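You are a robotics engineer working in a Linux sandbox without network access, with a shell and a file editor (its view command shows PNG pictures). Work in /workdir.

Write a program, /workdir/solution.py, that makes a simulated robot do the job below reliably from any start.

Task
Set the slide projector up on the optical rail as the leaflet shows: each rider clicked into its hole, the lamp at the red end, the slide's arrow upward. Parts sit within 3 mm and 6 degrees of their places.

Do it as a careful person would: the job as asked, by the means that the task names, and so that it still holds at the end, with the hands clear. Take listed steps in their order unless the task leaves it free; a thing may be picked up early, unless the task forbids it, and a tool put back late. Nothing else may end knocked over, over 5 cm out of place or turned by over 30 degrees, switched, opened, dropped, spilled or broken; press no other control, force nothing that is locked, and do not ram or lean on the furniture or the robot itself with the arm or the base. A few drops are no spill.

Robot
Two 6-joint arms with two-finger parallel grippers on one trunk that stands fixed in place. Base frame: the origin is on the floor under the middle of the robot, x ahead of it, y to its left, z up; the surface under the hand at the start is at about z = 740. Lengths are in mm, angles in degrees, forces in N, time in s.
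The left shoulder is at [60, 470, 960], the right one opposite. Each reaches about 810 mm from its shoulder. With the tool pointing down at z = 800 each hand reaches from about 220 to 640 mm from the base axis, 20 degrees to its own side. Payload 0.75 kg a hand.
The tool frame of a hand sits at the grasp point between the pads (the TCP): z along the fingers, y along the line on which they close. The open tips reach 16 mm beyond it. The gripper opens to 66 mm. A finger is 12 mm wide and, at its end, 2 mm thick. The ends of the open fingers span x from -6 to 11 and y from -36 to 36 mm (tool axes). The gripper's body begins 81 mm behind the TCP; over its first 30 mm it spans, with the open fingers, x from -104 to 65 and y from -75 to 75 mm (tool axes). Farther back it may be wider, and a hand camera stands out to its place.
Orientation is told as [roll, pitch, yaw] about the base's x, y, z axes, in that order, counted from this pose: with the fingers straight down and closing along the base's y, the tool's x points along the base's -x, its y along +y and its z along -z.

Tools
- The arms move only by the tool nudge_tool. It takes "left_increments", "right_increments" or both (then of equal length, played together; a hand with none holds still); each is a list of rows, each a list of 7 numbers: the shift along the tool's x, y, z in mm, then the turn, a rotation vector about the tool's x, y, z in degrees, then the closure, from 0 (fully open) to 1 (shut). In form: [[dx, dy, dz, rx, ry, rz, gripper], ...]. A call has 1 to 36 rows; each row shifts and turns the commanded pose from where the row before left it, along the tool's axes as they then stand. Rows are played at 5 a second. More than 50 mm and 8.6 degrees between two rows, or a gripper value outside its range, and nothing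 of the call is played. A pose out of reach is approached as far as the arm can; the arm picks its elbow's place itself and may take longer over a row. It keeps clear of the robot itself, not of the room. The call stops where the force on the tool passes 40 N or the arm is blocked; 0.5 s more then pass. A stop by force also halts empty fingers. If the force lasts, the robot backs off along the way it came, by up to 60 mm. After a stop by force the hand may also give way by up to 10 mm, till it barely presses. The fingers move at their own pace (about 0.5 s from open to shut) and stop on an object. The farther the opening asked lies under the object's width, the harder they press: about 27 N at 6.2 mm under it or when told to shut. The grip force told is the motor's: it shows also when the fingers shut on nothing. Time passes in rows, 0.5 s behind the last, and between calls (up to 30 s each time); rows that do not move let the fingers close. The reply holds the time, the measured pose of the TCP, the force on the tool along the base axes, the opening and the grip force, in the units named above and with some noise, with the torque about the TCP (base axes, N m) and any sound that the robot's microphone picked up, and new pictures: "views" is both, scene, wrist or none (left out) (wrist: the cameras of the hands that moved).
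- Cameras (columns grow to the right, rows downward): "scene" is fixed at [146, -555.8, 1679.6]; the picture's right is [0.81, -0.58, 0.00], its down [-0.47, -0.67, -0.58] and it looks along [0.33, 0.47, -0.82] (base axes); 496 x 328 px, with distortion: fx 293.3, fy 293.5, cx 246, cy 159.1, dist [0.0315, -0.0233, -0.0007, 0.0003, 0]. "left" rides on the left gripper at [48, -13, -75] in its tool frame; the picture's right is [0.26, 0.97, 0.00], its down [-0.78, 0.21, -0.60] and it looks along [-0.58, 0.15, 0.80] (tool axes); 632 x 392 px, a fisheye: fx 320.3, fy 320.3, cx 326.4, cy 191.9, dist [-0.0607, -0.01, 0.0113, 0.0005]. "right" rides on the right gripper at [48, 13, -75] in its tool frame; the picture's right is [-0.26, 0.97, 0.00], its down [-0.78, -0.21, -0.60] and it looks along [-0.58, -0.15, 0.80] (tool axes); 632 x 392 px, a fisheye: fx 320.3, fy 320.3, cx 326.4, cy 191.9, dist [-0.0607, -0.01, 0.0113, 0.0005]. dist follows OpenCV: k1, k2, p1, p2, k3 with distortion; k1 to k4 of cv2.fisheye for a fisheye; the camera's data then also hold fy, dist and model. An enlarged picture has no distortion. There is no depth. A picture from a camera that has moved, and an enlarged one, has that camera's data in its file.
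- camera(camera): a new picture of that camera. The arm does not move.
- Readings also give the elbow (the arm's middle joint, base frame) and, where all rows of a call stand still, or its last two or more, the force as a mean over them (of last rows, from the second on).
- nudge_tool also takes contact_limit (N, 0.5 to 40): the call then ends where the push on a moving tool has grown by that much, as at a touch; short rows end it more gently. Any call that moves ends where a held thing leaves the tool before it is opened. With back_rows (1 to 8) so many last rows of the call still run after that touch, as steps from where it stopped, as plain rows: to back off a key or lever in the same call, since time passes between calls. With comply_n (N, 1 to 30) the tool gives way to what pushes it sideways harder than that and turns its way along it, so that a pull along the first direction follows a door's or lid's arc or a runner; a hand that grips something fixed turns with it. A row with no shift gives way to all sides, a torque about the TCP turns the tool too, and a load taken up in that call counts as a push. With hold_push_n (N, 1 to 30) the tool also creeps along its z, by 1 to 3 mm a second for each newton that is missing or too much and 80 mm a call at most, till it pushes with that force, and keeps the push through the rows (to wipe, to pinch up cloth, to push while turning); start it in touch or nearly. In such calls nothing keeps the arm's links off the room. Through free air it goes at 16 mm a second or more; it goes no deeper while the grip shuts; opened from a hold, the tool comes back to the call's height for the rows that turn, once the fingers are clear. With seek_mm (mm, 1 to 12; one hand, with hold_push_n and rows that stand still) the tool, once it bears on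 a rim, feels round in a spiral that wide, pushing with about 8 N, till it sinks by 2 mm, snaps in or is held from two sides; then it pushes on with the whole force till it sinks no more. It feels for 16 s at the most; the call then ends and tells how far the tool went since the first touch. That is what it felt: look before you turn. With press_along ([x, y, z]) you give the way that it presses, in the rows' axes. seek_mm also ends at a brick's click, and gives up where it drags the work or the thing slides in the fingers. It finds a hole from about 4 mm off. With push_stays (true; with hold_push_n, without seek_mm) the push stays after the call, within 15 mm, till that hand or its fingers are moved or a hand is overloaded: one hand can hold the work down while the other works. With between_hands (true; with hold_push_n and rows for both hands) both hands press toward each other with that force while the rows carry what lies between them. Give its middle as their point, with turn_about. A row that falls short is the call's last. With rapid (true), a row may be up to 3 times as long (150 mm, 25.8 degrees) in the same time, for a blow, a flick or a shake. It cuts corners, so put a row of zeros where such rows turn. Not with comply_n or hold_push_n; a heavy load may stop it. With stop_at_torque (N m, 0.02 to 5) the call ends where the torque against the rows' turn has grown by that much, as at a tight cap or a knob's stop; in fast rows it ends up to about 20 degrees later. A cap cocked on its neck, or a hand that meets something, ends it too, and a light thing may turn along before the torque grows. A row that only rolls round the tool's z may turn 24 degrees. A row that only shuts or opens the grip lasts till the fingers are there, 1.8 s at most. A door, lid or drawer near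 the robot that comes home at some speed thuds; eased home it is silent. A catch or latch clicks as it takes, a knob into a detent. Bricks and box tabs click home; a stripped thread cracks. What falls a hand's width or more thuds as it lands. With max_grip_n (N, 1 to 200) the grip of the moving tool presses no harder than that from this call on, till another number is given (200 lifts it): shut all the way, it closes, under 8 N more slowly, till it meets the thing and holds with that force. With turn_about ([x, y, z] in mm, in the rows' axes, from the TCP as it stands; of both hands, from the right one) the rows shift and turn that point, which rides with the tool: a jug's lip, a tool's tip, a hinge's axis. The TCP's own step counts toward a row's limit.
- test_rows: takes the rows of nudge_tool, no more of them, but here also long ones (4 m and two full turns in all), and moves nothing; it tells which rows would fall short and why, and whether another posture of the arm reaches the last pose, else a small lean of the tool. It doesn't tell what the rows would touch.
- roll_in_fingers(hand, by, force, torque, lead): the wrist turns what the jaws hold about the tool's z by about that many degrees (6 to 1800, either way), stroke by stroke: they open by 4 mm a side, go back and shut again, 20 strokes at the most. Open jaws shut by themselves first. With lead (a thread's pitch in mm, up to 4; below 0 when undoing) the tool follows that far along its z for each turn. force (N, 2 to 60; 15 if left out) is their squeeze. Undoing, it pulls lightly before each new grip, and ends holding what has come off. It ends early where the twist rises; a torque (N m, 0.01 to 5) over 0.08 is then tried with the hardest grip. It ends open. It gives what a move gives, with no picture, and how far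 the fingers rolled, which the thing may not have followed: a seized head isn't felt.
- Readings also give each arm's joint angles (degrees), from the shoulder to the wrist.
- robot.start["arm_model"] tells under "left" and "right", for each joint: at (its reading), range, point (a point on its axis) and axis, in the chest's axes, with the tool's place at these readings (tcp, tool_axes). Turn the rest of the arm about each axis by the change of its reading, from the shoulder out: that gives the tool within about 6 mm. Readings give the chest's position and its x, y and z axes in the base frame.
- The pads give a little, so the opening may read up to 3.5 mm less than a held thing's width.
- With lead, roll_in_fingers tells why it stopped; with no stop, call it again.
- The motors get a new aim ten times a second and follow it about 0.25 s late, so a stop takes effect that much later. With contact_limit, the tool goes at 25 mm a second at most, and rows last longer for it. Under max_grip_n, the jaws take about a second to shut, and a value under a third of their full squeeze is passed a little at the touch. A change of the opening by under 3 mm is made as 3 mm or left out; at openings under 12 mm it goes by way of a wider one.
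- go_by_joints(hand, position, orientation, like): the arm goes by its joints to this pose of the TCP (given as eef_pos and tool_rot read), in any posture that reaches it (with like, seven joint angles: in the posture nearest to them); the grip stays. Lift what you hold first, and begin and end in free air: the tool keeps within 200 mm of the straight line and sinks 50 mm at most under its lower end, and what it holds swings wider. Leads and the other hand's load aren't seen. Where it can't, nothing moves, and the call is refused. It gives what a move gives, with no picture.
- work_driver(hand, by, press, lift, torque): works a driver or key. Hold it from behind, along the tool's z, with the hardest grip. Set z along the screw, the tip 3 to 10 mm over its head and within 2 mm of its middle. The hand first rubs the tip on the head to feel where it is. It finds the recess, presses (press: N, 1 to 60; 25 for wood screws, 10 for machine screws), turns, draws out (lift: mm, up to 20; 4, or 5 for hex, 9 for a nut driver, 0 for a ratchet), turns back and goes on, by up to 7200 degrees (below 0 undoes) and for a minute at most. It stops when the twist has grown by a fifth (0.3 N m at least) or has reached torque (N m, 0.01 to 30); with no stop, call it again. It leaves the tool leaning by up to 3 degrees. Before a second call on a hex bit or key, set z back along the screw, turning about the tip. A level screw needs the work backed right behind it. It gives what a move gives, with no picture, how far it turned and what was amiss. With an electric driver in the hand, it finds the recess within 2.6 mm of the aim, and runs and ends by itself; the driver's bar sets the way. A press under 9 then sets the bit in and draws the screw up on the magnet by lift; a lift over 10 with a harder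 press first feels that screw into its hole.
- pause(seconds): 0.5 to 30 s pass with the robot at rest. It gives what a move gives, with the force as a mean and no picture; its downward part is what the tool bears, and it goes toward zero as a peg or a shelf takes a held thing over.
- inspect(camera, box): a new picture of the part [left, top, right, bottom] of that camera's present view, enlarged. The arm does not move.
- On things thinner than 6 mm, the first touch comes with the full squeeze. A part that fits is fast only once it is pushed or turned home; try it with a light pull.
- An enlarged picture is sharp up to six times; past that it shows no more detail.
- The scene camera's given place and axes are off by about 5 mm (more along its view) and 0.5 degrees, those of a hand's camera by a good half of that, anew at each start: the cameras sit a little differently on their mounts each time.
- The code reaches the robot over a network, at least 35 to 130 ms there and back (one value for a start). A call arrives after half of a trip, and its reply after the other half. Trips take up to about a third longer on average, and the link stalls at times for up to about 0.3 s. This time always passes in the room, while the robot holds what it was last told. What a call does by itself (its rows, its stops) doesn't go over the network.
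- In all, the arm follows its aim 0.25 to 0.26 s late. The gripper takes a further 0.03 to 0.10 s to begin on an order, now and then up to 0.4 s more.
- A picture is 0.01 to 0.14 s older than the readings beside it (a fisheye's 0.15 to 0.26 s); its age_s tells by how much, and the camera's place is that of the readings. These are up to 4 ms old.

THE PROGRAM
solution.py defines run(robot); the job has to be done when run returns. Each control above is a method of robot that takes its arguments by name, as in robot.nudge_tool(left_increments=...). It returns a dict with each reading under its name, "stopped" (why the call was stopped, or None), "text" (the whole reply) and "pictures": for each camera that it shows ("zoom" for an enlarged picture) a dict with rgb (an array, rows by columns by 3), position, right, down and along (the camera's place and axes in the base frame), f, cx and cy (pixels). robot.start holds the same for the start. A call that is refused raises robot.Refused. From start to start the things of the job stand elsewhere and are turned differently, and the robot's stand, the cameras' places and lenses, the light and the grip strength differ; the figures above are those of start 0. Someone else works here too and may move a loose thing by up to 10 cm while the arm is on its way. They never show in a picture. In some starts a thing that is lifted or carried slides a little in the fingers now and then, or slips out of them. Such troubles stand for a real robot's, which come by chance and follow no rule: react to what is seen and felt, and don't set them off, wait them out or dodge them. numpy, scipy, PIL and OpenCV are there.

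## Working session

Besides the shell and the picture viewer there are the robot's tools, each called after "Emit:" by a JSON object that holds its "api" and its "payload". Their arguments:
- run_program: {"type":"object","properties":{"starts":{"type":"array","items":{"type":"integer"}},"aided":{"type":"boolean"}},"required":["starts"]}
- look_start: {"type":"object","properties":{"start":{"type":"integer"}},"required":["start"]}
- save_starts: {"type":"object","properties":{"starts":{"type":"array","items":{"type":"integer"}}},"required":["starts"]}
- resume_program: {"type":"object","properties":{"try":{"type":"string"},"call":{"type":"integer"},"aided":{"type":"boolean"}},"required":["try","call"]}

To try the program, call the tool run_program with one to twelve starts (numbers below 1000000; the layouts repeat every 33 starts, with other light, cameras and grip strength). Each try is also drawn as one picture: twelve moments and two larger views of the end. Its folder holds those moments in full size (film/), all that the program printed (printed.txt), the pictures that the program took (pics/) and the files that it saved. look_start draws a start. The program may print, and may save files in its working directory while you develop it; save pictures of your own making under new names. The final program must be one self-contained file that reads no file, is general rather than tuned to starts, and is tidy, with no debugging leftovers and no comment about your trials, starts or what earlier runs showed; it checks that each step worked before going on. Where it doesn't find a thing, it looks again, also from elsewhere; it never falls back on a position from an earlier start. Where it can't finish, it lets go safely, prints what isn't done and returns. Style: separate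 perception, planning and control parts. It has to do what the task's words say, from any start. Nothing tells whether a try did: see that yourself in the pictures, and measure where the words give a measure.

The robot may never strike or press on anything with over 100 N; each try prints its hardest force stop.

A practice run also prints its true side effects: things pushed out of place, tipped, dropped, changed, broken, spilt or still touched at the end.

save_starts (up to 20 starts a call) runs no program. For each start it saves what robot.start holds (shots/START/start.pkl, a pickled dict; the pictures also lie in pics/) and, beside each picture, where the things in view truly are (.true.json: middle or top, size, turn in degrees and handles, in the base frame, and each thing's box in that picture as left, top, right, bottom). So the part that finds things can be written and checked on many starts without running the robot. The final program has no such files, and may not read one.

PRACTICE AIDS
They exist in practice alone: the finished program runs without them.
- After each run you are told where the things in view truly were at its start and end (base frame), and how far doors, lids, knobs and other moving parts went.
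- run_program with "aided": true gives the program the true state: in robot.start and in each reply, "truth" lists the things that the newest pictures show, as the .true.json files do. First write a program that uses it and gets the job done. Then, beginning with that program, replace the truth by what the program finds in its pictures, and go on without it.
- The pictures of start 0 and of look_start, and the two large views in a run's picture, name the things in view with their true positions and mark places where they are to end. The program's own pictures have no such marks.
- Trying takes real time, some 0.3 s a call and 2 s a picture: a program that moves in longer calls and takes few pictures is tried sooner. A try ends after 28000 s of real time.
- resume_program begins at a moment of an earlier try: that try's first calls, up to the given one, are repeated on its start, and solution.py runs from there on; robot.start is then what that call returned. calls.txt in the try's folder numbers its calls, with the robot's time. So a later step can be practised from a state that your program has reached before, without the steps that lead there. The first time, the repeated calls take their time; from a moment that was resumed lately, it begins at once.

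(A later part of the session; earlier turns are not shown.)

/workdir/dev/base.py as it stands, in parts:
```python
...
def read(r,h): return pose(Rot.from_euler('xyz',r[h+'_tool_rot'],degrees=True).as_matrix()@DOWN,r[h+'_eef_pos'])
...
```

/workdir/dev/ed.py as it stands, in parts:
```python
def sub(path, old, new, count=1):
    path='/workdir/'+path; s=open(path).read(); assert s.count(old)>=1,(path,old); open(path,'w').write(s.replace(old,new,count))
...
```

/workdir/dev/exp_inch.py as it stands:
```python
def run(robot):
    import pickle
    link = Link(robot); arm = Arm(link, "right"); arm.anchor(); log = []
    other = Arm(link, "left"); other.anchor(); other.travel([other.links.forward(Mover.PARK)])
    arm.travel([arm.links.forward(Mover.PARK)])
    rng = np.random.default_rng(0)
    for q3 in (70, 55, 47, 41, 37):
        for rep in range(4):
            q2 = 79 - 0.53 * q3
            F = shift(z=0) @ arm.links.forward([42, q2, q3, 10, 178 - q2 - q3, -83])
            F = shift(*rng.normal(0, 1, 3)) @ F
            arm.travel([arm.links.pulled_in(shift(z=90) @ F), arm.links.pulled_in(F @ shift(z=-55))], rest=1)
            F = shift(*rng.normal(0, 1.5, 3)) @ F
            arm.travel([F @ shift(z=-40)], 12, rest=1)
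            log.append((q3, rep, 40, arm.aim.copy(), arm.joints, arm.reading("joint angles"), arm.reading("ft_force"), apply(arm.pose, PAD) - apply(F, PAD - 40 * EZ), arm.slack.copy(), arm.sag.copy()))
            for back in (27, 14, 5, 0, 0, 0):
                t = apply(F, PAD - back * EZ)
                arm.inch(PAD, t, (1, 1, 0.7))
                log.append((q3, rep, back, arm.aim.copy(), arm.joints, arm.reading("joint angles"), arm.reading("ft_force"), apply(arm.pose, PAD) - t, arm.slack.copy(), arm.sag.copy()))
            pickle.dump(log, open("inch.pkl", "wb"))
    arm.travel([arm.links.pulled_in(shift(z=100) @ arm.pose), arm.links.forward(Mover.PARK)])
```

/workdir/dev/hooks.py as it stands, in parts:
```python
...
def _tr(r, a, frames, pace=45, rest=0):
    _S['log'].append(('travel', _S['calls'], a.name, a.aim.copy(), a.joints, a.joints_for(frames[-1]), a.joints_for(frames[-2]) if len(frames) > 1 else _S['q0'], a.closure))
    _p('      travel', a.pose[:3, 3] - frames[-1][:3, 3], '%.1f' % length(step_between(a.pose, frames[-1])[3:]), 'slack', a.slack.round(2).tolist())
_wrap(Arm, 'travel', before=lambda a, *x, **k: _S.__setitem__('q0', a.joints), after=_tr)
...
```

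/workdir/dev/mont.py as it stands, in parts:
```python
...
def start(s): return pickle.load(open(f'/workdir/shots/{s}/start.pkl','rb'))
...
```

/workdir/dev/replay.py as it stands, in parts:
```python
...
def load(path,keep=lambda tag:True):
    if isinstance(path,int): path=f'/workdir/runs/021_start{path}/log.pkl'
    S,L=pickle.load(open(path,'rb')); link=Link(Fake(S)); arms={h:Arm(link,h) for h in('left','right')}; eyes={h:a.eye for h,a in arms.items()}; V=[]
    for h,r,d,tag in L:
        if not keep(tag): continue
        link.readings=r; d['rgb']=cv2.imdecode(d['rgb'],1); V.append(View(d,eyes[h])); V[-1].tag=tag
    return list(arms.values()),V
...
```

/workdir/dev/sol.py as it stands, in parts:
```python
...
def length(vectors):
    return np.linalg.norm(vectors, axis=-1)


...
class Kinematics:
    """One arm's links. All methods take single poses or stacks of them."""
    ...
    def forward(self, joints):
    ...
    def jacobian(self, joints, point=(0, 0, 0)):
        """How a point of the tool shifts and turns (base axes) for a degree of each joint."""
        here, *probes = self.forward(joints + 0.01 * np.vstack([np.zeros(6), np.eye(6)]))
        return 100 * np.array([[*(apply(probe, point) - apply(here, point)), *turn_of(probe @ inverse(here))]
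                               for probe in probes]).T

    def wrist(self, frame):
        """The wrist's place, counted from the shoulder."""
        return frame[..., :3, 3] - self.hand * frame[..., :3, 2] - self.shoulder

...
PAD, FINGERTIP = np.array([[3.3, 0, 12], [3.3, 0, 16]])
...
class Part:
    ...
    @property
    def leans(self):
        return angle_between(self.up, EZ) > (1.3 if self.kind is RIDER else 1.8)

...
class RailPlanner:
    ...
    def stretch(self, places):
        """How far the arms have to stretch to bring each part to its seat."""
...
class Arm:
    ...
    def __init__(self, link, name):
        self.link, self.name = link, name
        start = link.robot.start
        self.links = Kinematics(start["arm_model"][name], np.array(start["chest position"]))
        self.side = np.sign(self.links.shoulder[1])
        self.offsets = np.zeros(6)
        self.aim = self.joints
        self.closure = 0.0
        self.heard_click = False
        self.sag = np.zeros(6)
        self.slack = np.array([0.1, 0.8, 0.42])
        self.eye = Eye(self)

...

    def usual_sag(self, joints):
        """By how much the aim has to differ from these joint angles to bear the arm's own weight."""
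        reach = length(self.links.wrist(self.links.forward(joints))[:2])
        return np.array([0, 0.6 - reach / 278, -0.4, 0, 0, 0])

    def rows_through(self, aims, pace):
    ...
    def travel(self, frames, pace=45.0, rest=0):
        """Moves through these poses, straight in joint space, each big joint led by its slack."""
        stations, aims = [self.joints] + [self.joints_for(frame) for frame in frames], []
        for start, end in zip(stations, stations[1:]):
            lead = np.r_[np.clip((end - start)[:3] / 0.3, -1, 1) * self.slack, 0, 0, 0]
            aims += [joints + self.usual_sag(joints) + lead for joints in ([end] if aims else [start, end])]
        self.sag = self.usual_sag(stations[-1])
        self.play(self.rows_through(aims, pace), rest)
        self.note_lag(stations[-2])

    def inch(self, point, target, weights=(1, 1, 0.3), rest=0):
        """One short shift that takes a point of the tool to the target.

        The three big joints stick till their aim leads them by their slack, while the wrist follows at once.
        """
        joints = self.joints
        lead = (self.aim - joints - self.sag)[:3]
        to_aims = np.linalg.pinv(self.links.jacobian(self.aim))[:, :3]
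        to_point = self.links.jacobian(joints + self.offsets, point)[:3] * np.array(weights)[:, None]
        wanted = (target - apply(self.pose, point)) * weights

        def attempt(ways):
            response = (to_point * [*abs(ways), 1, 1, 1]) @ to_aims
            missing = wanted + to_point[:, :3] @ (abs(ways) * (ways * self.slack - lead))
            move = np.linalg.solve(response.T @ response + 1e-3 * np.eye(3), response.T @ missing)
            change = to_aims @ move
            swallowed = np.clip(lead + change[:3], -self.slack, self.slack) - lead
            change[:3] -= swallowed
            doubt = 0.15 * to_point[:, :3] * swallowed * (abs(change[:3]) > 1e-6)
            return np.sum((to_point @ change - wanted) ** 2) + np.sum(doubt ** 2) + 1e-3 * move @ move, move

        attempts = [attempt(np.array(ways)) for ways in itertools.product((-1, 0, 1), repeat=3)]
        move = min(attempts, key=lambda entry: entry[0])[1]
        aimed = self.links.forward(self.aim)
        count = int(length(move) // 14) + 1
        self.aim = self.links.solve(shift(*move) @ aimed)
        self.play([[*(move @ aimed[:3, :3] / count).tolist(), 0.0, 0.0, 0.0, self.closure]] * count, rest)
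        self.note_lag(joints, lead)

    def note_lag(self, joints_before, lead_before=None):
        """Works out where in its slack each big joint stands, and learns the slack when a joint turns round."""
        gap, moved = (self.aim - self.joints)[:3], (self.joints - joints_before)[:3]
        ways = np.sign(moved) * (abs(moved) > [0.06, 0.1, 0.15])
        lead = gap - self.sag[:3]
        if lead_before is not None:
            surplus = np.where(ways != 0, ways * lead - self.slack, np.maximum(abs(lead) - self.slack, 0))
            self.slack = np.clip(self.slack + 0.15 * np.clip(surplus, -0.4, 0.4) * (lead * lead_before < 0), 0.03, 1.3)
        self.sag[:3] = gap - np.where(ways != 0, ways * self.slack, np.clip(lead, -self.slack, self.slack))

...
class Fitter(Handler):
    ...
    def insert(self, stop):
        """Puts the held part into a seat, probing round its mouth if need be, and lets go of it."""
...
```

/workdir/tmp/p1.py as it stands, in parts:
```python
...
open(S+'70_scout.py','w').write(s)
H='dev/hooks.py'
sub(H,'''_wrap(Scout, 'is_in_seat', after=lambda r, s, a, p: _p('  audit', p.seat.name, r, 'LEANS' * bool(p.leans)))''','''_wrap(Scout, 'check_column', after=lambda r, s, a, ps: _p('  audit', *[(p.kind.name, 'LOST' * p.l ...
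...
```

```bash
cd /workdir/dev; cat > t54.py <<'EOF'
import pickle,sys,numpy as np
sys.path.insert(0,'.')
import sol
from sol import *
np.set_printoptions(precision=2,suppress=True,linewidth=200,sign=' ',floatmode='fixed')
st=pickle.load(open('../shots/0/start.pkl','rb'))
K=Kinematics(st['arm_model']['right'],np.array(st['chest position']))
def reach(q): return length(K.wrist(K.forward(q))[:2])
for s in (246,147,188,237):
    L=pickle.load(open(f'../runs/031_start{s}/inch.pkl','rb'))
    print(s)
    if s in(246,):
      for i in range(0,len(L),7):
        if L[i][1]>1: continue
        print('  q3',L[i][0],'reach %.0f'%reach(L[i][4]))
        for j in range(i,i+7):
            e=L[j]; p=L[j-1]
            print('     gap',(e[3]-e[4])[:3],'moved',(e[4]-p[4])[:3] if j>i else '', 'daim',(e[3]-p[3])[:3] if j>i else '', 'err',e[7])
EOF
python3 t54.py
```

```text
246
  q3 70 reach 520
     gap [ 0.17 -0.19 -0.32] moved  daim  err [-0.50 -1.75  0.83]
     gap [ 0.09 -0.14 -0.69] moved [ 0.42  1.47  0.04] daim [ 0.34  1.53 -0.33] err [-1.16 -0.09 -0.05]
     gap [ 0.17 -0.38 -0.76] moved [ 0.07  1.66 -0.26] daim [ 0.15  1.42 -0.33] err [ 0.45 -0.65 -1.22]
     gap [ 0.05 -0.31 -0.04] moved [ 0.37  0.09  1.27] daim [ 0.24  0.16  1.99] err [-0.32  1.39  0.65]
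     gap [-0.22 -0.42 -0.48] moved [ 0.05  0.71  0.09] daim [-0.22  0.61 -0.35] err [-1.22 -0.24 -1.51]
     gap [-0.22 -0.20 -1.06] moved [-0.07  0.09 -0.60] daim [-0.07  0.31 -1.18] err [ 0.60  0.80  0.59]
     gap [-0.16 -1.26 -0.11] moved [-0.08  0.15 -0.13] daim [-0.02 -0.92  0.83] err [ 0.77  0.18 -0.11]
  q3 70 reach 520
     gap [ 0.10 -0.20 -0.14] moved  daim  err [-0.08 -1.62  2.15]
     gap [ 0.02 -0.16 -0.58] moved [ 0.44  1.63 -0.07] daim [ 0.35  1.67 -0.51] err [-0.22  0.65  0.48]
     gap [ 0.10 -0.46  0.31] moved [ 0.07  1.01  0.94] daim [ 0.16  0.71  1.83] err [ 1.42 -0.10 -0.59]
     gap [-0.01 -0.45 -0.34] moved [ 0.38  0.89  0.10] daim [ 0.27  0.91 -0.55] err [-0.65  0.73 -0.41]
     gap [-0.04 -0.40 -0.49] moved [ 0.01  0.45  0.01] daim [-0.02  0.49 -0.13] err [-0.19  0.30  0.32]
     gap [-0.22 -0.36 -0.52] moved [ 0.01 -0.01  0.02] daim [-0.17  0.04 -0.01] err [ 0.03  0.51  0.32]
     gap [-0.20 -0.47 -0.58] moved [-0.06  0.15 -0.05] daim [-0.04  0.03 -0.11] err [ 0.22  0.10 -0.78]
  q3 55 reach 554
     gap [ 0.24 -0.25 -0.26] moved  daim  err [ 0.43 -2.20  1.84]
     gap [ 0.29 -0.30 -0.57] moved [ 0.38  1.61 -0.16] daim [ 0.42  1.55 -0.46] err [ 0.03 -0.19 -0.15]
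     gap [ 0.20 -0.60 -0.28] moved [ 0.33  0.21  3.01] daim [ 0.24 -0.09  3.30] err [-2.98 -1.62 -4.74]
     gap [ 0.18  0.02 -1.64] moved [ 0.09  1.70 -3.34] daim [ 0.07  2.31 -4.70] err [ 1.64  1.83  4.62]
     gap [ 0.17 -1.39  0.33] moved [ 0.07  0.29  0.95] daim [ 0.06 -1.12  2.91] err [-0.22 -0.20  1.85]
     gap [ 0.16 -1.06 -0.30] moved [ 0.01 -0.14  0.64] daim [-0.00  0.19  0.01] err [-1.02 -0.80 -0.05]
     gap [ 0.15 -0.79 -0.15] moved [ 0.01  0.08 -0.16] daim [ 0.00  0.35 -0.01] err [ 0.03  0.04 -0.05]
  q3 55 reach 556
     gap [-0.10 -0.62 -0.26] moved  daim  err [-1.17  0.88  2.65]
     gap [-0.02 -0.97 -0.19] moved [-0.01  0.14  3.88] daim [ 0.07 -0.20  3.95] err [-2.48 -3.35 -5.84]
     gap [ 0.07 -0.08 -1.53] moved [ 0.22  2.07 -4.22] daim [ 0.31  2.96 -5.55] err [ 3.84  2.46  8.57]
     gap [ 0.04 -1.61  0.21] moved [ 0.26  0.19  2.91] daim [ 0.23 -1.34  4.64] err [-1.03 -0.90  0.54]
     gap [ 0.11 -0.43 -0.76] moved [ 0.02  1.05 -3.69] daim [ 0.08  2.24 -4.67] err [  5.19   4.27  14.16]
     gap [ 0.11 -2.40  0.15] moved [ 0.03 -0.19  4.90] daim [ 0.03 -2.16  5.82] err [-3.44 -3.87 -9.13]
     gap [ 0.19 -0.28 -1.19] moved [-0.01 -0.20 -2.73] daim [ 0.06  1.92 -4.07] err [ 2.89  2.37  6.86]
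  q3 47 reach 573
     gap [ 0.17 -2.58  0.31] moved  daim  err [-1.14 -2.35 -5.47]
     gap [ 0.11 -1.46  0.56] moved [ 0.39 -0.04  0.97] daim [ 0.32  1.08  1.21] err [-0.16  0.95  2.83]
     gap [ 0.21 -0.73 -0.26] moved [ 0.03  0.87 -0.03] daim [ 0.14  1.60 -0.85] err [ 1.63  0.07  7.13]
     gap [ 0.10 -1.13  0.36] moved [ 0.37  0.07  2.96] daim [ 0.26 -0.34  3.58] err [-0.33  0.44 -0.00]
     gap [ 0.13 -1.00 -0.05] moved [-0.01  0.18  1.33] daim [ 0.03  0.31  0.92] err [-1.02 -1.33 -3.68]
     gap [ 0.17 -0.27 -1.39] moved [-0.00  1.13 -4.28] daim [ 0.03  1.87 -5.62] err [ 3.09  2.81  7.12]
     gap [ 0.14 -2.57  0.26] moved [ 0.00  0.13  3.05] daim [-0.02 -2.18  4.69] err [ -2.53  -2.61 -10.08]
  q3 47 reach 571
     gap [ 0.16 -2.68  0.56] moved  daim  err [-0.32 -2.80 -6.07]
     gap [ 0.09 -0.29 -1.21] moved [ 0.48  0.72 -4.30] daim [ 0.41  3.10 -6.08] err [  3.82   4.77  22.23]
     gap [ 0.18 -2.49  0.48] moved [ 0.03  0.32  8.23] daim [ 0.12 -1.88  9.93] err [ -2.71  -4.02 -11.06]
     gap [ 0.16 -0.58 -0.52] moved [ 0.30  1.76 -8.14] daim [ 0.28  3.68 -9.14] err [  6.28   6.77  22.50]
     gap [ 0.10 -2.49  0.38] moved [ 0.02 -1.02  9.80] daim [-0.05 -2.93 10.71] err [ -4.42  -4.54 -13.17]
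     gap [ 0.21 -0.29 -1.18] moved [ 0.00  0.32 -5.32] daim [ 0.11  2.53 -6.88] err [  3.61   3.51  11.12]
     gap [ 0.18 -2.64  0.42] moved [ 0.01  0.08  4.18] daim [-0.02 -2.28  5.79] err [ -3.75  -3.13 -11.37]
  q3 41 reach 579
     gap [ 0.22 -2.36  0.01] moved  daim  err [-0.89 -3.07 -3.44]
     gap [ 0.22 -1.21  0.16] moved [ 0.39 -0.00  1.34] daim [ 0.40  1.15  1.49] err [ 0.42  0.10  2.46]
     gap [ 0.15 -0.63 -0.48] moved [ 0.32  1.19 -0.41] daim [ 0.24  1.77 -1.05] err [ 0.63  1.72  5.36]
     gap [ 0.18 -2.06  0.39] moved [ 0.04  0.29  2.86] daim [ 0.07 -1.14  3.74] err [-1.07 -1.53 -3.68]
     gap [ 0.20 -0.50 -0.83] moved [ 0.11  1.02 -4.79] daim [ 0.13  2.58 -6.01] err [  4.11   3.76  15.94]
     gap [ 0.16 -2.57  0.32] moved [ 0.04 -0.41  5.49] daim [-0.00 -2.48  6.64] err [-3.13 -2.57 -8.65]
     gap [ 0.18 -0.58 -0.41] moved [ 0.01  0.16 -3.67] daim [ 0.03  2.15 -4.40] err [ 3.13  3.47  8.94]
  q3 41 reach 580
     gap [ 0.12 -0.57 -0.30] moved  daim  err [-0.47 -3.01  0.64]
     gap [ 0.03 -0.17 -0.58] moved [ 0.51  1.01  0.21] daim [ 0.41  1.40 -0.07] err [-1.32  0.13  2.14]
     gap [ 0.14 -0.14 -1.17] moved [ 0.01  1.50  0.15] daim [ 0.12  1.53 -0.44] err [ 0.23 -1.52 -1.16]
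     gap [ 0.13 -0.29 -0.73] moved [ 0.29  0.93 -0.46] daim [ 0.28  0.78 -0.02] err [ 1.07  1.38  0.70]
     gap [ 0.16 -1.60  0.01] moved [ 0.02  0.16  1.20] daim [ 0.05 -1.15  1.94] err [-0.91 -1.28 -2.28]
     gap [ 0.17 -0.21 -1.19] moved [ 0.03  0.64 -4.11] daim [ 0.03  2.03 -5.31] err [  3.00   2.62  12.62]
     gap [ 0.16 -2.41  0.01] moved [ 0.01  0.29  3.25] daim [ 0.01 -1.91  4.45] err [-2.15 -1.69 -7.37]
  q3 37 reach 584
     gap [ 0.14 -1.58 -0.70] moved  daim  err [-2.16 -2.60 -6.34]
     gap [ 0.17  0.03 -2.02] moved [ 0.24  2.91 -7.41] daim [ 0.27  4.52 -8.73] err [  3.61   2.74  15.46]
     gap [ 0.10 -2.09 -0.60] moved [ 0.33 -0.68  8.84] daim [ 0.26 -2.79 10.26] err [ -2.76  -1.53 -11.14]
     gap [ 0.09  0.10 -1.90] moved [ 0.10  0.91 -4.52] daim [ 0.08  3.09 -5.81] err [  3.47   3.31  12.11]
     gap [ 0.07 -2.68  0.54] moved [ 0.09  0.12  5.08] daim [ 0.08 -2.66  7.52] err [ -2.34  -2.19 -10.86]
     gap [ 0.09  0.16 -1.81] moved [-0.01  1.57 -9.83] daim [  0.01   4.41 -12.18] err [  5.51   5.15  24.44]
     gap [ 0.09 -2.63  0.35] moved [-0.01 -1.64 10.71] daim [-0.01 -4.42 12.87] err [ -2.74  -2.79 -14.76]
  q3 37 reach 584
     gap [ 0.31 -3.05  1.42] moved  daim  err [-0.26 -2.26 -4.81]
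     gap [ 0.37 -2.33  0.22] moved [ 0.32  0.02  2.53] daim [ 0.37  0.73  1.33] err [-1.41 -2.03 -5.41]
     gap [ 0.29 -1.29  0.33] moved [ 0.36  0.14 -0.17] daim [ 0.28  1.18 -0.05] err [ 0.20  1.13  6.89]
     gap [ 0.32 -2.76  0.59] moved [ 0.05  0.26  4.44] daim [ 0.08 -1.21  4.70] err [ -3.78  -4.10 -10.15]
     gap [ 0.33 -0.90 -0.02] moved [  0.14   3.34 -12.15] daim [  0.14   5.21 -12.76] err [  6.27   6.16  24.07]
     gap [ 0.06 -2.65  0.75] moved [-0.01 -2.95 12.60] daim [-0.27 -4.71 13.38] err [ -4.34  -3.96 -11.53]
     gap [ 0.08 -0.69 -0.31] moved [-0.01  1.46 -7.08] daim [ 0.01  3.43 -8.15] err [  4.09   3.97  10.57]
147
188
237
```

```bash
cd /workdir/dev; cat > t55.py <<'EOF'
import pickle,sys,numpy as np
sys.path.insert(0,'.')
from sol import *
np.set_printoptions(precision=2,suppress=True,linewidth=200,sign=' ',floatmode='fixed')
st=pickle.load(open('../shots/0/start.pkl','rb'))
K=Kinematics(st['arm_model']['right'],np.array(st['chest position']))
def reach(q): return length(K.wrist(K.forward(q))[:2])
D={}
for s in (246,147,188,237):
    L=pickle.load(open(f'../runs/031_start{s}/inch.pkl','rb'))
    D[s]=[[(e[3],e[4],reach(e[4]),K.jacobian(e[4],PAD)[:3,:3]) for e in L[i:i+7]] for i in range(0,len(L),7)]
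def ev(s1=.1,k2=550,s3=.44,share=.5,gain=1.,pull=0.,thr=(.06,.1,.15),old=False):
    out=[]
    for s,seqs in D.items():
        E=[]
        for seq in seqs:
            usual=lambda r:np.array([0,.6-r/278,-.4])
            sl=lambda r:np.array([s1,r/k2,s3])
            a,q,r,J=seq[0]; sag=usual(r); gap=(a-q)[:3]; sag=gap-np.clip(gap-sag,-sl(r),sl(r))
            for (a0,q0,r0,J),(a1,q1,r1,_) in zip(seq,seq[1:]):
                lead=(a0-q0)[:3]-sag; ch=(a1-a0)[:3]; slack=sl(r0)
                pred=ch-(np.clip(lead+ch,-slack,slack)-lead)
                moved=(q1-q0)[:3]
                E.append(length(J@(pred-moved)))
                gap=(a1-q1)[:3]; lead=gap-sag; slack=sl(r1)
                if old: fol=abs(moved)>thr; w=np.sign(moved)
                else: fol=(np.sign(lead)*moved>thr)&(abs(lead)>share*slack); w=np.sign(lead)
                new=gap-np.where(fol,w*slack,np.clip(lead,-slack,slack))
                sag=sag+gain*(new-sag); sag=sag+pull*(usual(r1)-sag)
                sag=gap-np.clip(gap-sag,-slack,slack) if gain==1 else sag
        out.append(np.sqrt(np.mean(np.square(E))))
    return np.array(out)
print('old',ev(k2=700,old=True))
for kw in [{},{'k2':500},{'k2':600},{'k2':700},{'s3':.3},{'s3':.6},{'share':0},{'share':.7},{'gain':.5},{'gain':.3},{'gain':0},{'gain':.5,'s3':.3},{'gain':.3,'s3':.6},{'gain':.5,'k2':500},{'gain':.5,'k2':600},{'pull':.5},{'pull':1},{'thr':(.06,.3,.3)},{'thr':(.06,.3,.3),'gain':.6}]:
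    print(kw,ev(**kw))
EOF
python3 t55.py
```

```text
old [ 5.72  5.24  2.56  2.71]
{} [ 3.00  2.83  2.75  2.46]
{'k2': 500} [ 3.35  3.26  2.82  2.51]
{'k2': 600} [ 2.78  2.59  2.71  2.51]
{'k2': 700} [ 3.18  2.71  2.72  2.63]
{'s3': 0.3} [ 3.68  3.61  2.87  2.54]
{'s3': 0.6} [ 2.79  2.42  2.87  2.72]
{'share': 0} [ 3.41  3.12  2.54  2.49]
{'share': 0.7} [ 3.12  3.05  2.93  2.66]
{'gain': 0.5} [ 2.57  2.54  2.36  2.34]
{'gain': 0.3} [ 2.57  2.57  2.44  2.38]
{'gain': 0} [ 2.83  2.88  2.87  2.68]
{'gain': 0.5, 's3': 0.3} [ 2.96  3.11  2.59  2.42]
{'gain': 0.3, 's3': 0.6} [ 2.58  2.34  2.53  2.53]
{'gain': 0.5, 'k2': 500} [ 2.88  2.90  2.44  2.45]
{'gain': 0.5, 'k2': 600} [ 2.44  2.37  2.33  2.32]
{'pull': 0.5} [ 2.60  2.75  2.29  2.25]
{'pull': 1} [ 2.58  2.92  2.38  2.26]
{'thr': (0.06, 0.3, 0.3)} [ 3.00  2.97  2.79  2.49]
{'thr': (0.06, 0.3, 0.3), 'gain': 0.6} [ 2.65  2.71  2.42  2.38]
```

```bash
cd /workdir/dev; cat >> t55.py <<'EOF'
print()
for kw in [dict(gain=.5,k2=600,s3=s3,share=sh,s1=s1) for s3 in (.44,.5) for sh in (0,.3,.5) for s1 in (.1,.13)]+[dict(gain=.5,k2=630,s3=.5,share=.3),dict(gain=.5,k2=600,s3=.5,share=.3,pull=.3)]:
    print(kw,ev(**kw))
EOF
python3 t55.py | tail -14
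```

```text
{'gain': 0.5, 'k2': 600, 's3': 0.44, 'share': 0, 's1': 0.1} [ 2.53  2.28  2.21  2.22]
{'gain': 0.5, 'k2': 600, 's3': 0.44, 'share': 0, 's1': 0.13} [ 2.52  2.31  2.18  2.22]
{'gain': 0.5, 'k2': 600, 's3': 0.44, 'share': 0.3, 's1': 0.1} [ 2.50  2.30  2.35  2.22]
{'gain': 0.5, 'k2': 600, 's3': 0.44, 'share': 0.3, 's1': 0.13} [ 2.49  2.34  2.31  2.21]
{'gain': 0.5, 'k2': 600, 's3': 0.44, 'share': 0.5, 's1': 0.1} [ 2.44  2.37  2.33  2.32]
{'gain': 0.5, 'k2': 600, 's3': 0.44, 'share': 0.5, 's1': 0.13} [ 2.42  2.41  2.29  2.31]
{'gain': 0.5, 'k2': 600, 's3': 0.5, 'share': 0, 's1': 0.1} [ 2.59  2.17  2.28  2.28]
{'gain': 0.5, 'k2': 600, 's3': 0.5, 'share': 0, 's1': 0.13} [ 2.58  2.19  2.25  2.27]
{'gain': 0.5, 'k2': 600, 's3': 0.5, 'share': 0.3, 's1': 0.1} [ 2.54  2.23  2.38  2.26]
{'gain': 0.5, 'k2': 600, 's3': 0.5, 'share': 0.3, 's1': 0.13} [ 2.53  2.27  2.34  2.25]
{'gain': 0.5, 'k2': 600, 's3': 0.5, 'share': 0.5, 's1': 0.1} [ 2.46  2.27  2.34  2.38]
{'gain': 0.5, 'k2': 600, 's3': 0.5, 'share': 0.5, 's1': 0.13} [ 2.44  2.30  2.31  2.37]
{'gain': 0.5, 'k2': 630, 's3': 0.5, 'share': 0.3} [ 2.61  2.25  2.40  2.26]
{'gain': 0.5, 'k2': 600, 's3': 0.5, 'share': 0.3, 'pull': 0.3} [ 2.24  2.14  2.17  2.04]
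```

```bash
cd /workdir/dev; cat > e1.py <<'EOF'
from ed import sub, between
p='../src/60_arm.py'
sub(p,'''        self.slack = np.array([0.1, 0.8, 0.42])
''','')
sub(p,'''    def usual_sag(self, joints):
        """By how much the aim has to differ from these joint angles to bear the arm's own weight."""
        reach = length(self.links.wrist(self.links.forward(joints))[:2])
        return np.array([0, 0.6 - reach / 278, -0.4, 0, 0, 0])
''','''    def stretch(self, joints):
        return length(self.links.wrist(self.links.forward(joints))[:2])

    def usual_sag(self, joints):
        """By how much the aim has to differ from these joint angles to bear the arm's own weight."""
        return np.array([0, 0.6 - self.stretch(joints) / 278, -0.4, 0, 0, 0])

    def slack(self, joints):
        """By how much the aim has to lead each of the three big joints to overcome its friction."""
        return np.array([0.1, max(self.stretch(joints) / 600, 0.55), 0.46])
''')
sub(p,'''* self.slack, 0, 0, 0]''','''* self.slack(end), 0, 0, 0]''')
sub(p,'''        joints = self.joints
        lead = (self.aim - joints - self.sag)[:3]
''','''        joints = self.joints
        lead, slack = (self.aim - joints - self.sag)[:3], self.slack(joints)
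''')
sub(p,'(ways * self.slack - lead))','(ways * slack - lead))')
sub(p,'np.clip(lead + change[:3], -self.slack, self.slack) - lead','np.clip(lead + change[:3], -slack, slack) - lead')
sub(p,'self.note_lag(joints, lead)','self.note_lag(joints)')
s=open(p).read()
a=s.index('    def note_lag'); b=s.index('    def lean')
s=s[:a]+'''    def note_lag(self, joints_before):
        """Updates the sag: a big joint that has just followed its aim stands at the end of its slack."""
        joints = self.joints
        lead, slack = (self.aim - joints - self.sag)[:3], self.slack(joints)
        followed = np.sign(lead) * (joints - joints_before)[:3] > [0.06, 0.1, 0.15]
        self.sag[:3] += 0.5 * (lead - np.where(followed, np.sign(lead) * slack, np.clip(lead, -slack, slack)))

'''+s[b:]
open(p,'w').write(s)
sub('hooks.py',", 'slack', a.slack.round(2).tolist())",")")
s=open('exp_inch.py').read().replace('arm.slack.copy()','0'); open('exp_inch.py','w').write(s)
EOF
python3 e1.py; cd ..; ./build.sh; cat dev/sol.py dev/exp_inch.py > solution.py; python3 dev/flake.py; grep -n "inch(" src/*.py
```

```text
unused ['_']
unknown attrs ['Refused', 'accumulate', 'as_matrix', 'as_rotvec', 'sliding_window_view', 'stride_tricks']
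unused local stop_costs {'row'}
long lines [] lines 2513
src/12_kit.py:66:    pinches = [Pinch(quarter[:3, 1], apply(quarter, (x, 0, 42)), 50, abs(x) / 8)
src/12_kit.py:68:    pinches += [Pinch(EX, apply(quarter, (0, 0, 44)), 6, 1.5) for quarter in QUARTERS]
src/12_kit.py:70:                pinches, Pinch(EY, (0, 0, 50), 30), STAND_SHAPE)
src/12_kit.py:76:            [Pinch(EY, (x, 0, 21), 30, (x / 40) ** 2) for x in (-80, -40, 0, 40, 80)])
src/12_kit.py:78:             [Pinch(EY, (0, 0, 26), 44, 0.1), Pinch(EX, (0, 0, 26), 32)], Pinch(EX, (0, 0, 38), 19))
src/12_kit.py:80:            [Pinch(EY, (-4, 0, 62), 50), Pinch(EY, (-4, 0, 75), 50, 0.1), Pinch(EY, (3, 0, 83), 50, 0.4),
src/12_kit.py:81:             Pinch(EY, (-14, 0, 50), 50, 0.4), Pinch(EY, (21, 0, 58), 60, 1.5), Pinch(EX, (-6, 0, 83), 40, 0.6)]
src/12_kit.py:82:            + [Pinch(EX, (-6, y, 83), 40, 0.8) for y in (-14, 14)] + [Pinch(EX, (1, y, 40), 54, 1.2) for y in (-18, 18)]
src/12_kit.py:83:            + [Pinch(EZ, (3, y, 63), 58, 1.8) for y in (-17, 17)], Pinch(EY, (0, 0, 92), 16))
src/12_kit.py:85:              [Pinch(EX, (0, 0, 39), 14), Pinch(EY, (0, 0, 55), 60, 2)]
src/12_kit.py:86:              + [Pinch(EY, (0, y, 64), 9, 1.2) for y in (-25.5, 25.5)], Pinch(EY, (0, 0, 76), 53), SOCKET_SHAPE)
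src/12_kit.py:88:              [Pinch(EX, (0, 0, 78), 4), Pinch(EY, (0, 0, 27), 10, 1)], Pinch(EY, (0, 0, 112), 16), SOCKET_SHAPE)
src/50_plan.py:235:        crown = Pinch(np.cross(EZ, high), np.clip(hole + crown.point + 12 * high, -149, 149) - hole, 12)
src/60_arm.py:124:    def inch(self, point, target, weights=(1, 1, 0.3), rest=0):
src/80_hand.py:35:            arm.inch(PAD, target, (1, 1, 0.7))
src/80_hand.py:71:            self.mover.hold.arm.inch(self.tip, base + height * EZ, rest=rest * (index == len(heights)))
src/80_hand.py:125:                    arm.inch(PAD, np.r_[apply(arm.pose, PAD)[:2], apply(frames[-1] @ hold.grasp, PAD)[2] + height])
src/80_hand.py:294:            arm.inch(tip, crown + gap * EZ)Traceback (most recent call last):
  File "/workdir/dev/e1.py", line 3, in <module>
    sub(p,'''        self.slack = np.array([0.1, 0.8, 0.42])
    ~~~^^^^^^^^^^^^^^^^^^^^^^^^^^^^^^^^^^^^^^^^^^^^^^^^^^^^^
    ''','')
    ^^^^^^^
  File "/workdir/dev/ed.py", line 2, in sub
    path='/workdir/'+path; s=open(path).read(); assert s.count(old)>=1,(path,old); open(path,'w').write(s.replace(old,new,count))
                             ~~~~^^^^^^
FileNotFoundError: [Errno 2] No such file or directory: '/workdir/../src/60_arm.py'
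```

Emit:
{"api": "run_program", "payload": {"starts": [246,147,188,237], "aided": true}}

```text
start 246: the program crashed; ended at 145 s after 135 calls; force stops 0; side effects: none; picture: runs/032_start246/film.png
truly, at the start (base frame, mm): optical rail middle [534.0, 7.0, 757.0], turned -171.0 degrees; green lamp house middle [508.0, 471.0, 795.0], turned -82.0 degrees; black mount holder middle [636.0, 305.0, 787.0], turned -93.0 degrees; black mount holder middle [640.0, 380.0, 787.0], turned -93.0 degrees; black mount holder middle [693.0, -264.0, 787.0], turned -92.0 degrees; white screen middle [673.0, -418.0, 805.0], turned -92.0 degrees; yellow filter middle [644.0, 460.0, 774.0], turned -93.0 degrees; blue condenser lens middle [498.0, -413.0, 774.0], turned -92.0 degrees; orange arrow slide middle [501.0, -333.0, 774.0], turned -92.0 degrees; red projection lens middle [651.0, -337.0, 774.0], turned -92.0 degrees; grey rider middle [394.0, 176.0, 759.0], turned 81.0 degrees; grey rider middle [471.0, 320.0, 768.0], turned -171.0 degrees; grey rider middle [373.0, 366.0, 763.0], turned 80.0 degrees; grey rider middle [484.0, -202.0, 763.0], turned 36.0 degrees; grey rider middle [613.0, -266.0, 768.0], turned 31.0 degrees; left optics parts board middle [540.0, 385.0, 753.0], turned -93.0 degrees
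truly, at the end (base frame, mm): optical rail middle [534.0, 7.0, 757.0], turned -171.0 degrees; green lamp house middle [508.0, 471.0, 795.0], turned -82.0 degrees; black mount holder middle [636.0, 305.0, 787.0], turned -93.0 degrees; black mount holder middle [640.0, 380.0, 787.0], turned -93.0 degrees; black mount holder middle [693.0, -264.0, 787.0], turned -92.0 degrees; white screen middle [673.0, -418.0, 805.0], turned -92.0 degrees; yellow filter middle [644.0, 460.0, 774.0], turned -93.0 degrees; blue condenser lens middle [498.0, -413.0, 774.0], turned -92.0 degrees; orange arrow slide middle [501.0, -333.0, 774.0], turned -92.0 degrees; grey rider middle [394.0, 176.0, 759.0], turned 81.0 degrees; grey rider middle [471.0, 320.0, 768.0], turned -171.0 degrees; grey rider middle [373.0, 366.0, 763.0], turned 80.0 degrees; grey rider middle [484.0, -202.0, 763.0], turned 36.0 degrees; grey rider middle [613.0, -266.0, 768.0], turned 31.0 degrees; right optics parts board middle [591.0, -336.0, 753.0], turned -92.0 degrees; optics leaflet middle [818.0, 20.0, 873.0], turned -90.0 degrees
Traceback (most recent call last):
  File "solution.py", line 2532, in run
    arm.inch(PAD, t, (1, 1, 0.7))
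    ~~~~~~~~^^^^^^^^^^^^^^^^^^^^^
  File "solution.py", line 1764, in inch
    attempts = [attempt(np.array(ways)) for ways in itertools.product((-1, 0, 1), repeat=3)]
                ~~~~~~~^^^^^^^^^^^^^^^^
  File "solution.py", line 1757, in attempt
    move = np.linalg.solve(response.T @ response + 1e-3 * np.eye(3), response.T @ missing)
numpy.linalg.LinAlgError: Singular matrix

start 147: the program ran to its end; ended at 169 s after 165 calls; force stops 0; side effects: none; picture: runs/032_start147/film.png
truly, at the start (base frame, mm): optical rail middle [534.0, 7.0, 757.0], turned -171.0 degrees; green lamp house middle [508.0, 471.0, 795.0], turned -82.0 degrees; black mount holder middle [636.0, 305.0, 787.0], turned -93.0 degrees; black mount holder middle [640.0, 380.0, 787.0], turned -93.0 degrees; black mount holder middle [693.0, -264.0, 787.0], turned -92.0 degrees; white screen middle [673.0, -418.0, 805.0], turned -92.0 degrees; yellow filter middle [644.0, 460.0, 774.0], turned -93.0 degrees; blue condenser lens middle [498.0, -413.0, 774.0], turned -92.0 degrees; orange arrow slide middle [501.0, -333.0, 774.0], turned -92.0 degrees; red projection lens middle [651.0, -337.0, 774.0], turned -92.0 degrees; grey rider middle [394.0, 176.0, 759.0], turned 81.0 degrees; grey rider middle [471.0, 320.0, 768.0], turned -171.0 degrees; grey rider middle [373.0, 366.0, 763.0], turned 80.0 degrees; grey rider middle [484.0, -202.0, 763.0], turned 36.0 degrees; grey rider middle [613.0, -266.0, 768.0], turned 31.0 degrees; left optics parts board middle [540.0, 385.0, 753.0], turned -93.0 degrees
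truly, at the end (base frame, mm): optical rail middle [534.0, 7.0, 757.0], turned -171.0 degrees; green lamp house middle [508.0, 471.0, 795.0], turned -82.0 degrees; black mount holder middle [636.0, 305.0, 787.0], turned -93.0 degrees; black mount holder middle [640.0, 380.0, 787.0], turned -93.0 degrees; black mount holder middle [693.0, -264.0, 787.0], turned -92.0 degrees; white screen middle [673.0, -418.0, 805.0], turned -92.0 degrees; yellow filter middle [644.0, 460.0, 774.0], turned -93.0 degrees; blue condenser lens middle [498.0, -413.0, 774.0], turned -92.0 degrees; orange arrow slide middle [501.0, -333.0, 774.0], turned -92.0 degrees; red projection lens middle [651.0, -337.0, 774.0], turned -92.0 degrees; grey rider middle [394.0, 176.0, 759.0], turned 81.0 degrees; grey rider middle [471.0, 320.0, 768.0], turned -171.0 degrees; grey rider middle [373.0, 366.0, 763.0], turned 80.0 degrees; grey rider middle [484.0, -202.0, 763.0], turned 36.0 degrees; grey rider middle [613.0, -266.0, 768.0], turned 31.0 degrees; left optics parts board middle [540.0, 385.0, 753.0], turned -93.0 degrees

start 188: the program ran to its end; ended at 182 s after 165 calls; force stops 0; side effects: none; picture: runs/032_start188/film.png
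truly, at the start (base frame, mm): optical rail middle [539.0, 40.0, 757.0], turned -132.0 degrees; green lamp house middle [768.0, 321.0, 767.0], turned -161.0 degrees; black mount holder middle [640.0, 274.0, 787.0], turned -93.0 degrees; black mount holder middle [645.0, 349.0, 787.0], turned -93.0 degrees; black mount holder middle [653.0, -227.0, 787.0], turned -90.0 degrees; white screen middle [638.0, -382.0, 805.0], turned -90.0 degrees; yellow filter middle [650.0, 428.0, 774.0], turned -93.0 degrees; blue condenser lens middle [463.0, -382.0, 774.0], turned -90.0 degrees; orange arrow slide middle [463.0, -302.0, 774.0], turned -90.0 degrees; red projection lens middle [613.0, -302.0, 774.0], turned -90.0 degrees; grey rider middle [364.0, 346.0, 759.0], turned -6.0 degrees; grey rider middle [475.0, 278.0, 768.0], turned 61.0 degrees; grey rider middle [390.0, 439.0, 765.0], turned 112.0 degrees; grey rider middle [435.0, -156.0, 763.0], turned -108.0 degrees; grey rider middle [565.0, -219.0, 768.0], turned 39.0 degrees; left optics parts board middle [545.0, 355.0, 753.0], turned -93.0 degrees
truly, at the end (base frame, mm): optical rail middle [539.0, 40.0, 757.0], turned -132.0 degrees; green lamp house middle [768.0, 321.0, 767.0], turned -161.0 degrees; black mount holder middle [640.0, 274.0, 787.0], turned -93.0 degrees; black mount holder middle [645.0, 349.0, 787.0], turned -93.0 degrees; black mount holder middle [653.0, -227.0, 787.0], turned -90.0 degrees; white screen middle [638.0, -382.0, 805.0], turned -90.0 degrees; yellow filter middle [650.0, 428.0, 774.0], turned -93.0 degrees; blue condenser lens middle [463.0, -382.0, 774.0], turned -90.0 degrees; orange arrow slide middle [463.0, -302.0, 774.0], turned -90.0 degrees; red projection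 lens middle [613.0, -302.0, 774.0], turned -90.0 degrees; grey rider middle [364.0, 346.0, 759.0], turned -6.0 degrees; grey rider middle [475.0, 278.0, 768.0], turned 61.0 degrees; grey rider middle [390.0, 439.0, 765.0], turned 112.0 degrees; grey rider middle [435.0, -156.0, 763.0], turned -108.0 degrees; grey rider middle [565.0, -219.0, 768.0], turned 39.0 degrees; left optics parts board middle [545.0, 355.0, 753.0], turned -93.0 degrees

start 237: the program ran to its end; ended at 191 s after 165 calls; force stops 0; side effects: none; picture: runs/032_start237/film.png
truly, at the start (base frame, mm): optical rail middle [551.0, -36.0, 757.0], turned -100.0 degrees; green lamp house middle [474.0, 403.0, 795.0], turned -150.0 degrees; black mount holder middle [579.0, 216.0, 787.0], turned -93.0 degrees; black mount holder middle [582.0, 291.0, 787.0], turned -93.0 degrees; black mount holder middle [600.0, -291.0, 787.0], turned -92.0 degrees; white screen middle [580.0, -446.0, 805.0], turned -92.0 degrees; yellow filter middle [586.0, 371.0, 774.0], turned -93.0 degrees; blue condenser lens middle [406.0, -441.0, 774.0], turned -92.0 degrees; orange arrow slide middle [408.0, -361.0, 774.0], turned -92.0 degrees; red projection lens middle [558.0, -365.0, 774.0], turned -92.0 degrees; grey rider middle [323.0, 197.0, 765.0], turned 85.0 degrees; grey rider middle [509.0, 240.0, 768.0], turned 19.0 degrees; grey rider middle [423.0, 293.0, 768.0], turned 3.0 degrees; grey rider middle [403.0, -189.0, 759.0], turned -16.0 degrees; grey rider middle [521.0, -292.0, 768.0], turned -74.0 degrees; left optics parts board middle [483.0, 295.0, 753.0], turned -93.0 degrees
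truly, at the end (base frame, mm): optical rail middle [551.0, -36.0, 757.0], turned -100.0 degrees; green lamp house middle [474.0, 403.0, 795.0], turned -150.0 degrees; black mount holder middle [579.0, 216.0, 787.0], turned -93.0 degrees; black mount holder middle [582.0, 291.0, 787.0], turned -93.0 degrees; black mount holder middle [600.0, -291.0, 787.0], turned -92.0 degrees; white screen middle [580.0, -446.0, 805.0], turned -92.0 degrees; yellow filter middle [586.0, 371.0, 774.0], turned -93.0 degrees; blue condenser lens middle [406.0, -441.0, 774.0], turned -92.0 degrees; orange arrow slide middle [408.0, -361.0, 774.0], turned -92.0 degrees; red projection lens middle [558.0, -365.0, 774.0], turned -92.0 degrees; grey rider middle [323.0, 197.0, 765.0], turned 85.0 degrees; grey rider middle [509.0, 240.0, 768.0], turned 19.0 degrees; grey rider middle [423.0, 293.0, 768.0], turned 3.0 degrees; grey rider middle [403.0, -189.0, 759.0], turned -16.0 degrees; grey rider middle [521.0, -292.0, 768.0], turned -74.0 degrees; right optics parts board middle [498.0, -364.0, 753.0], turned -92.0 degrees
```

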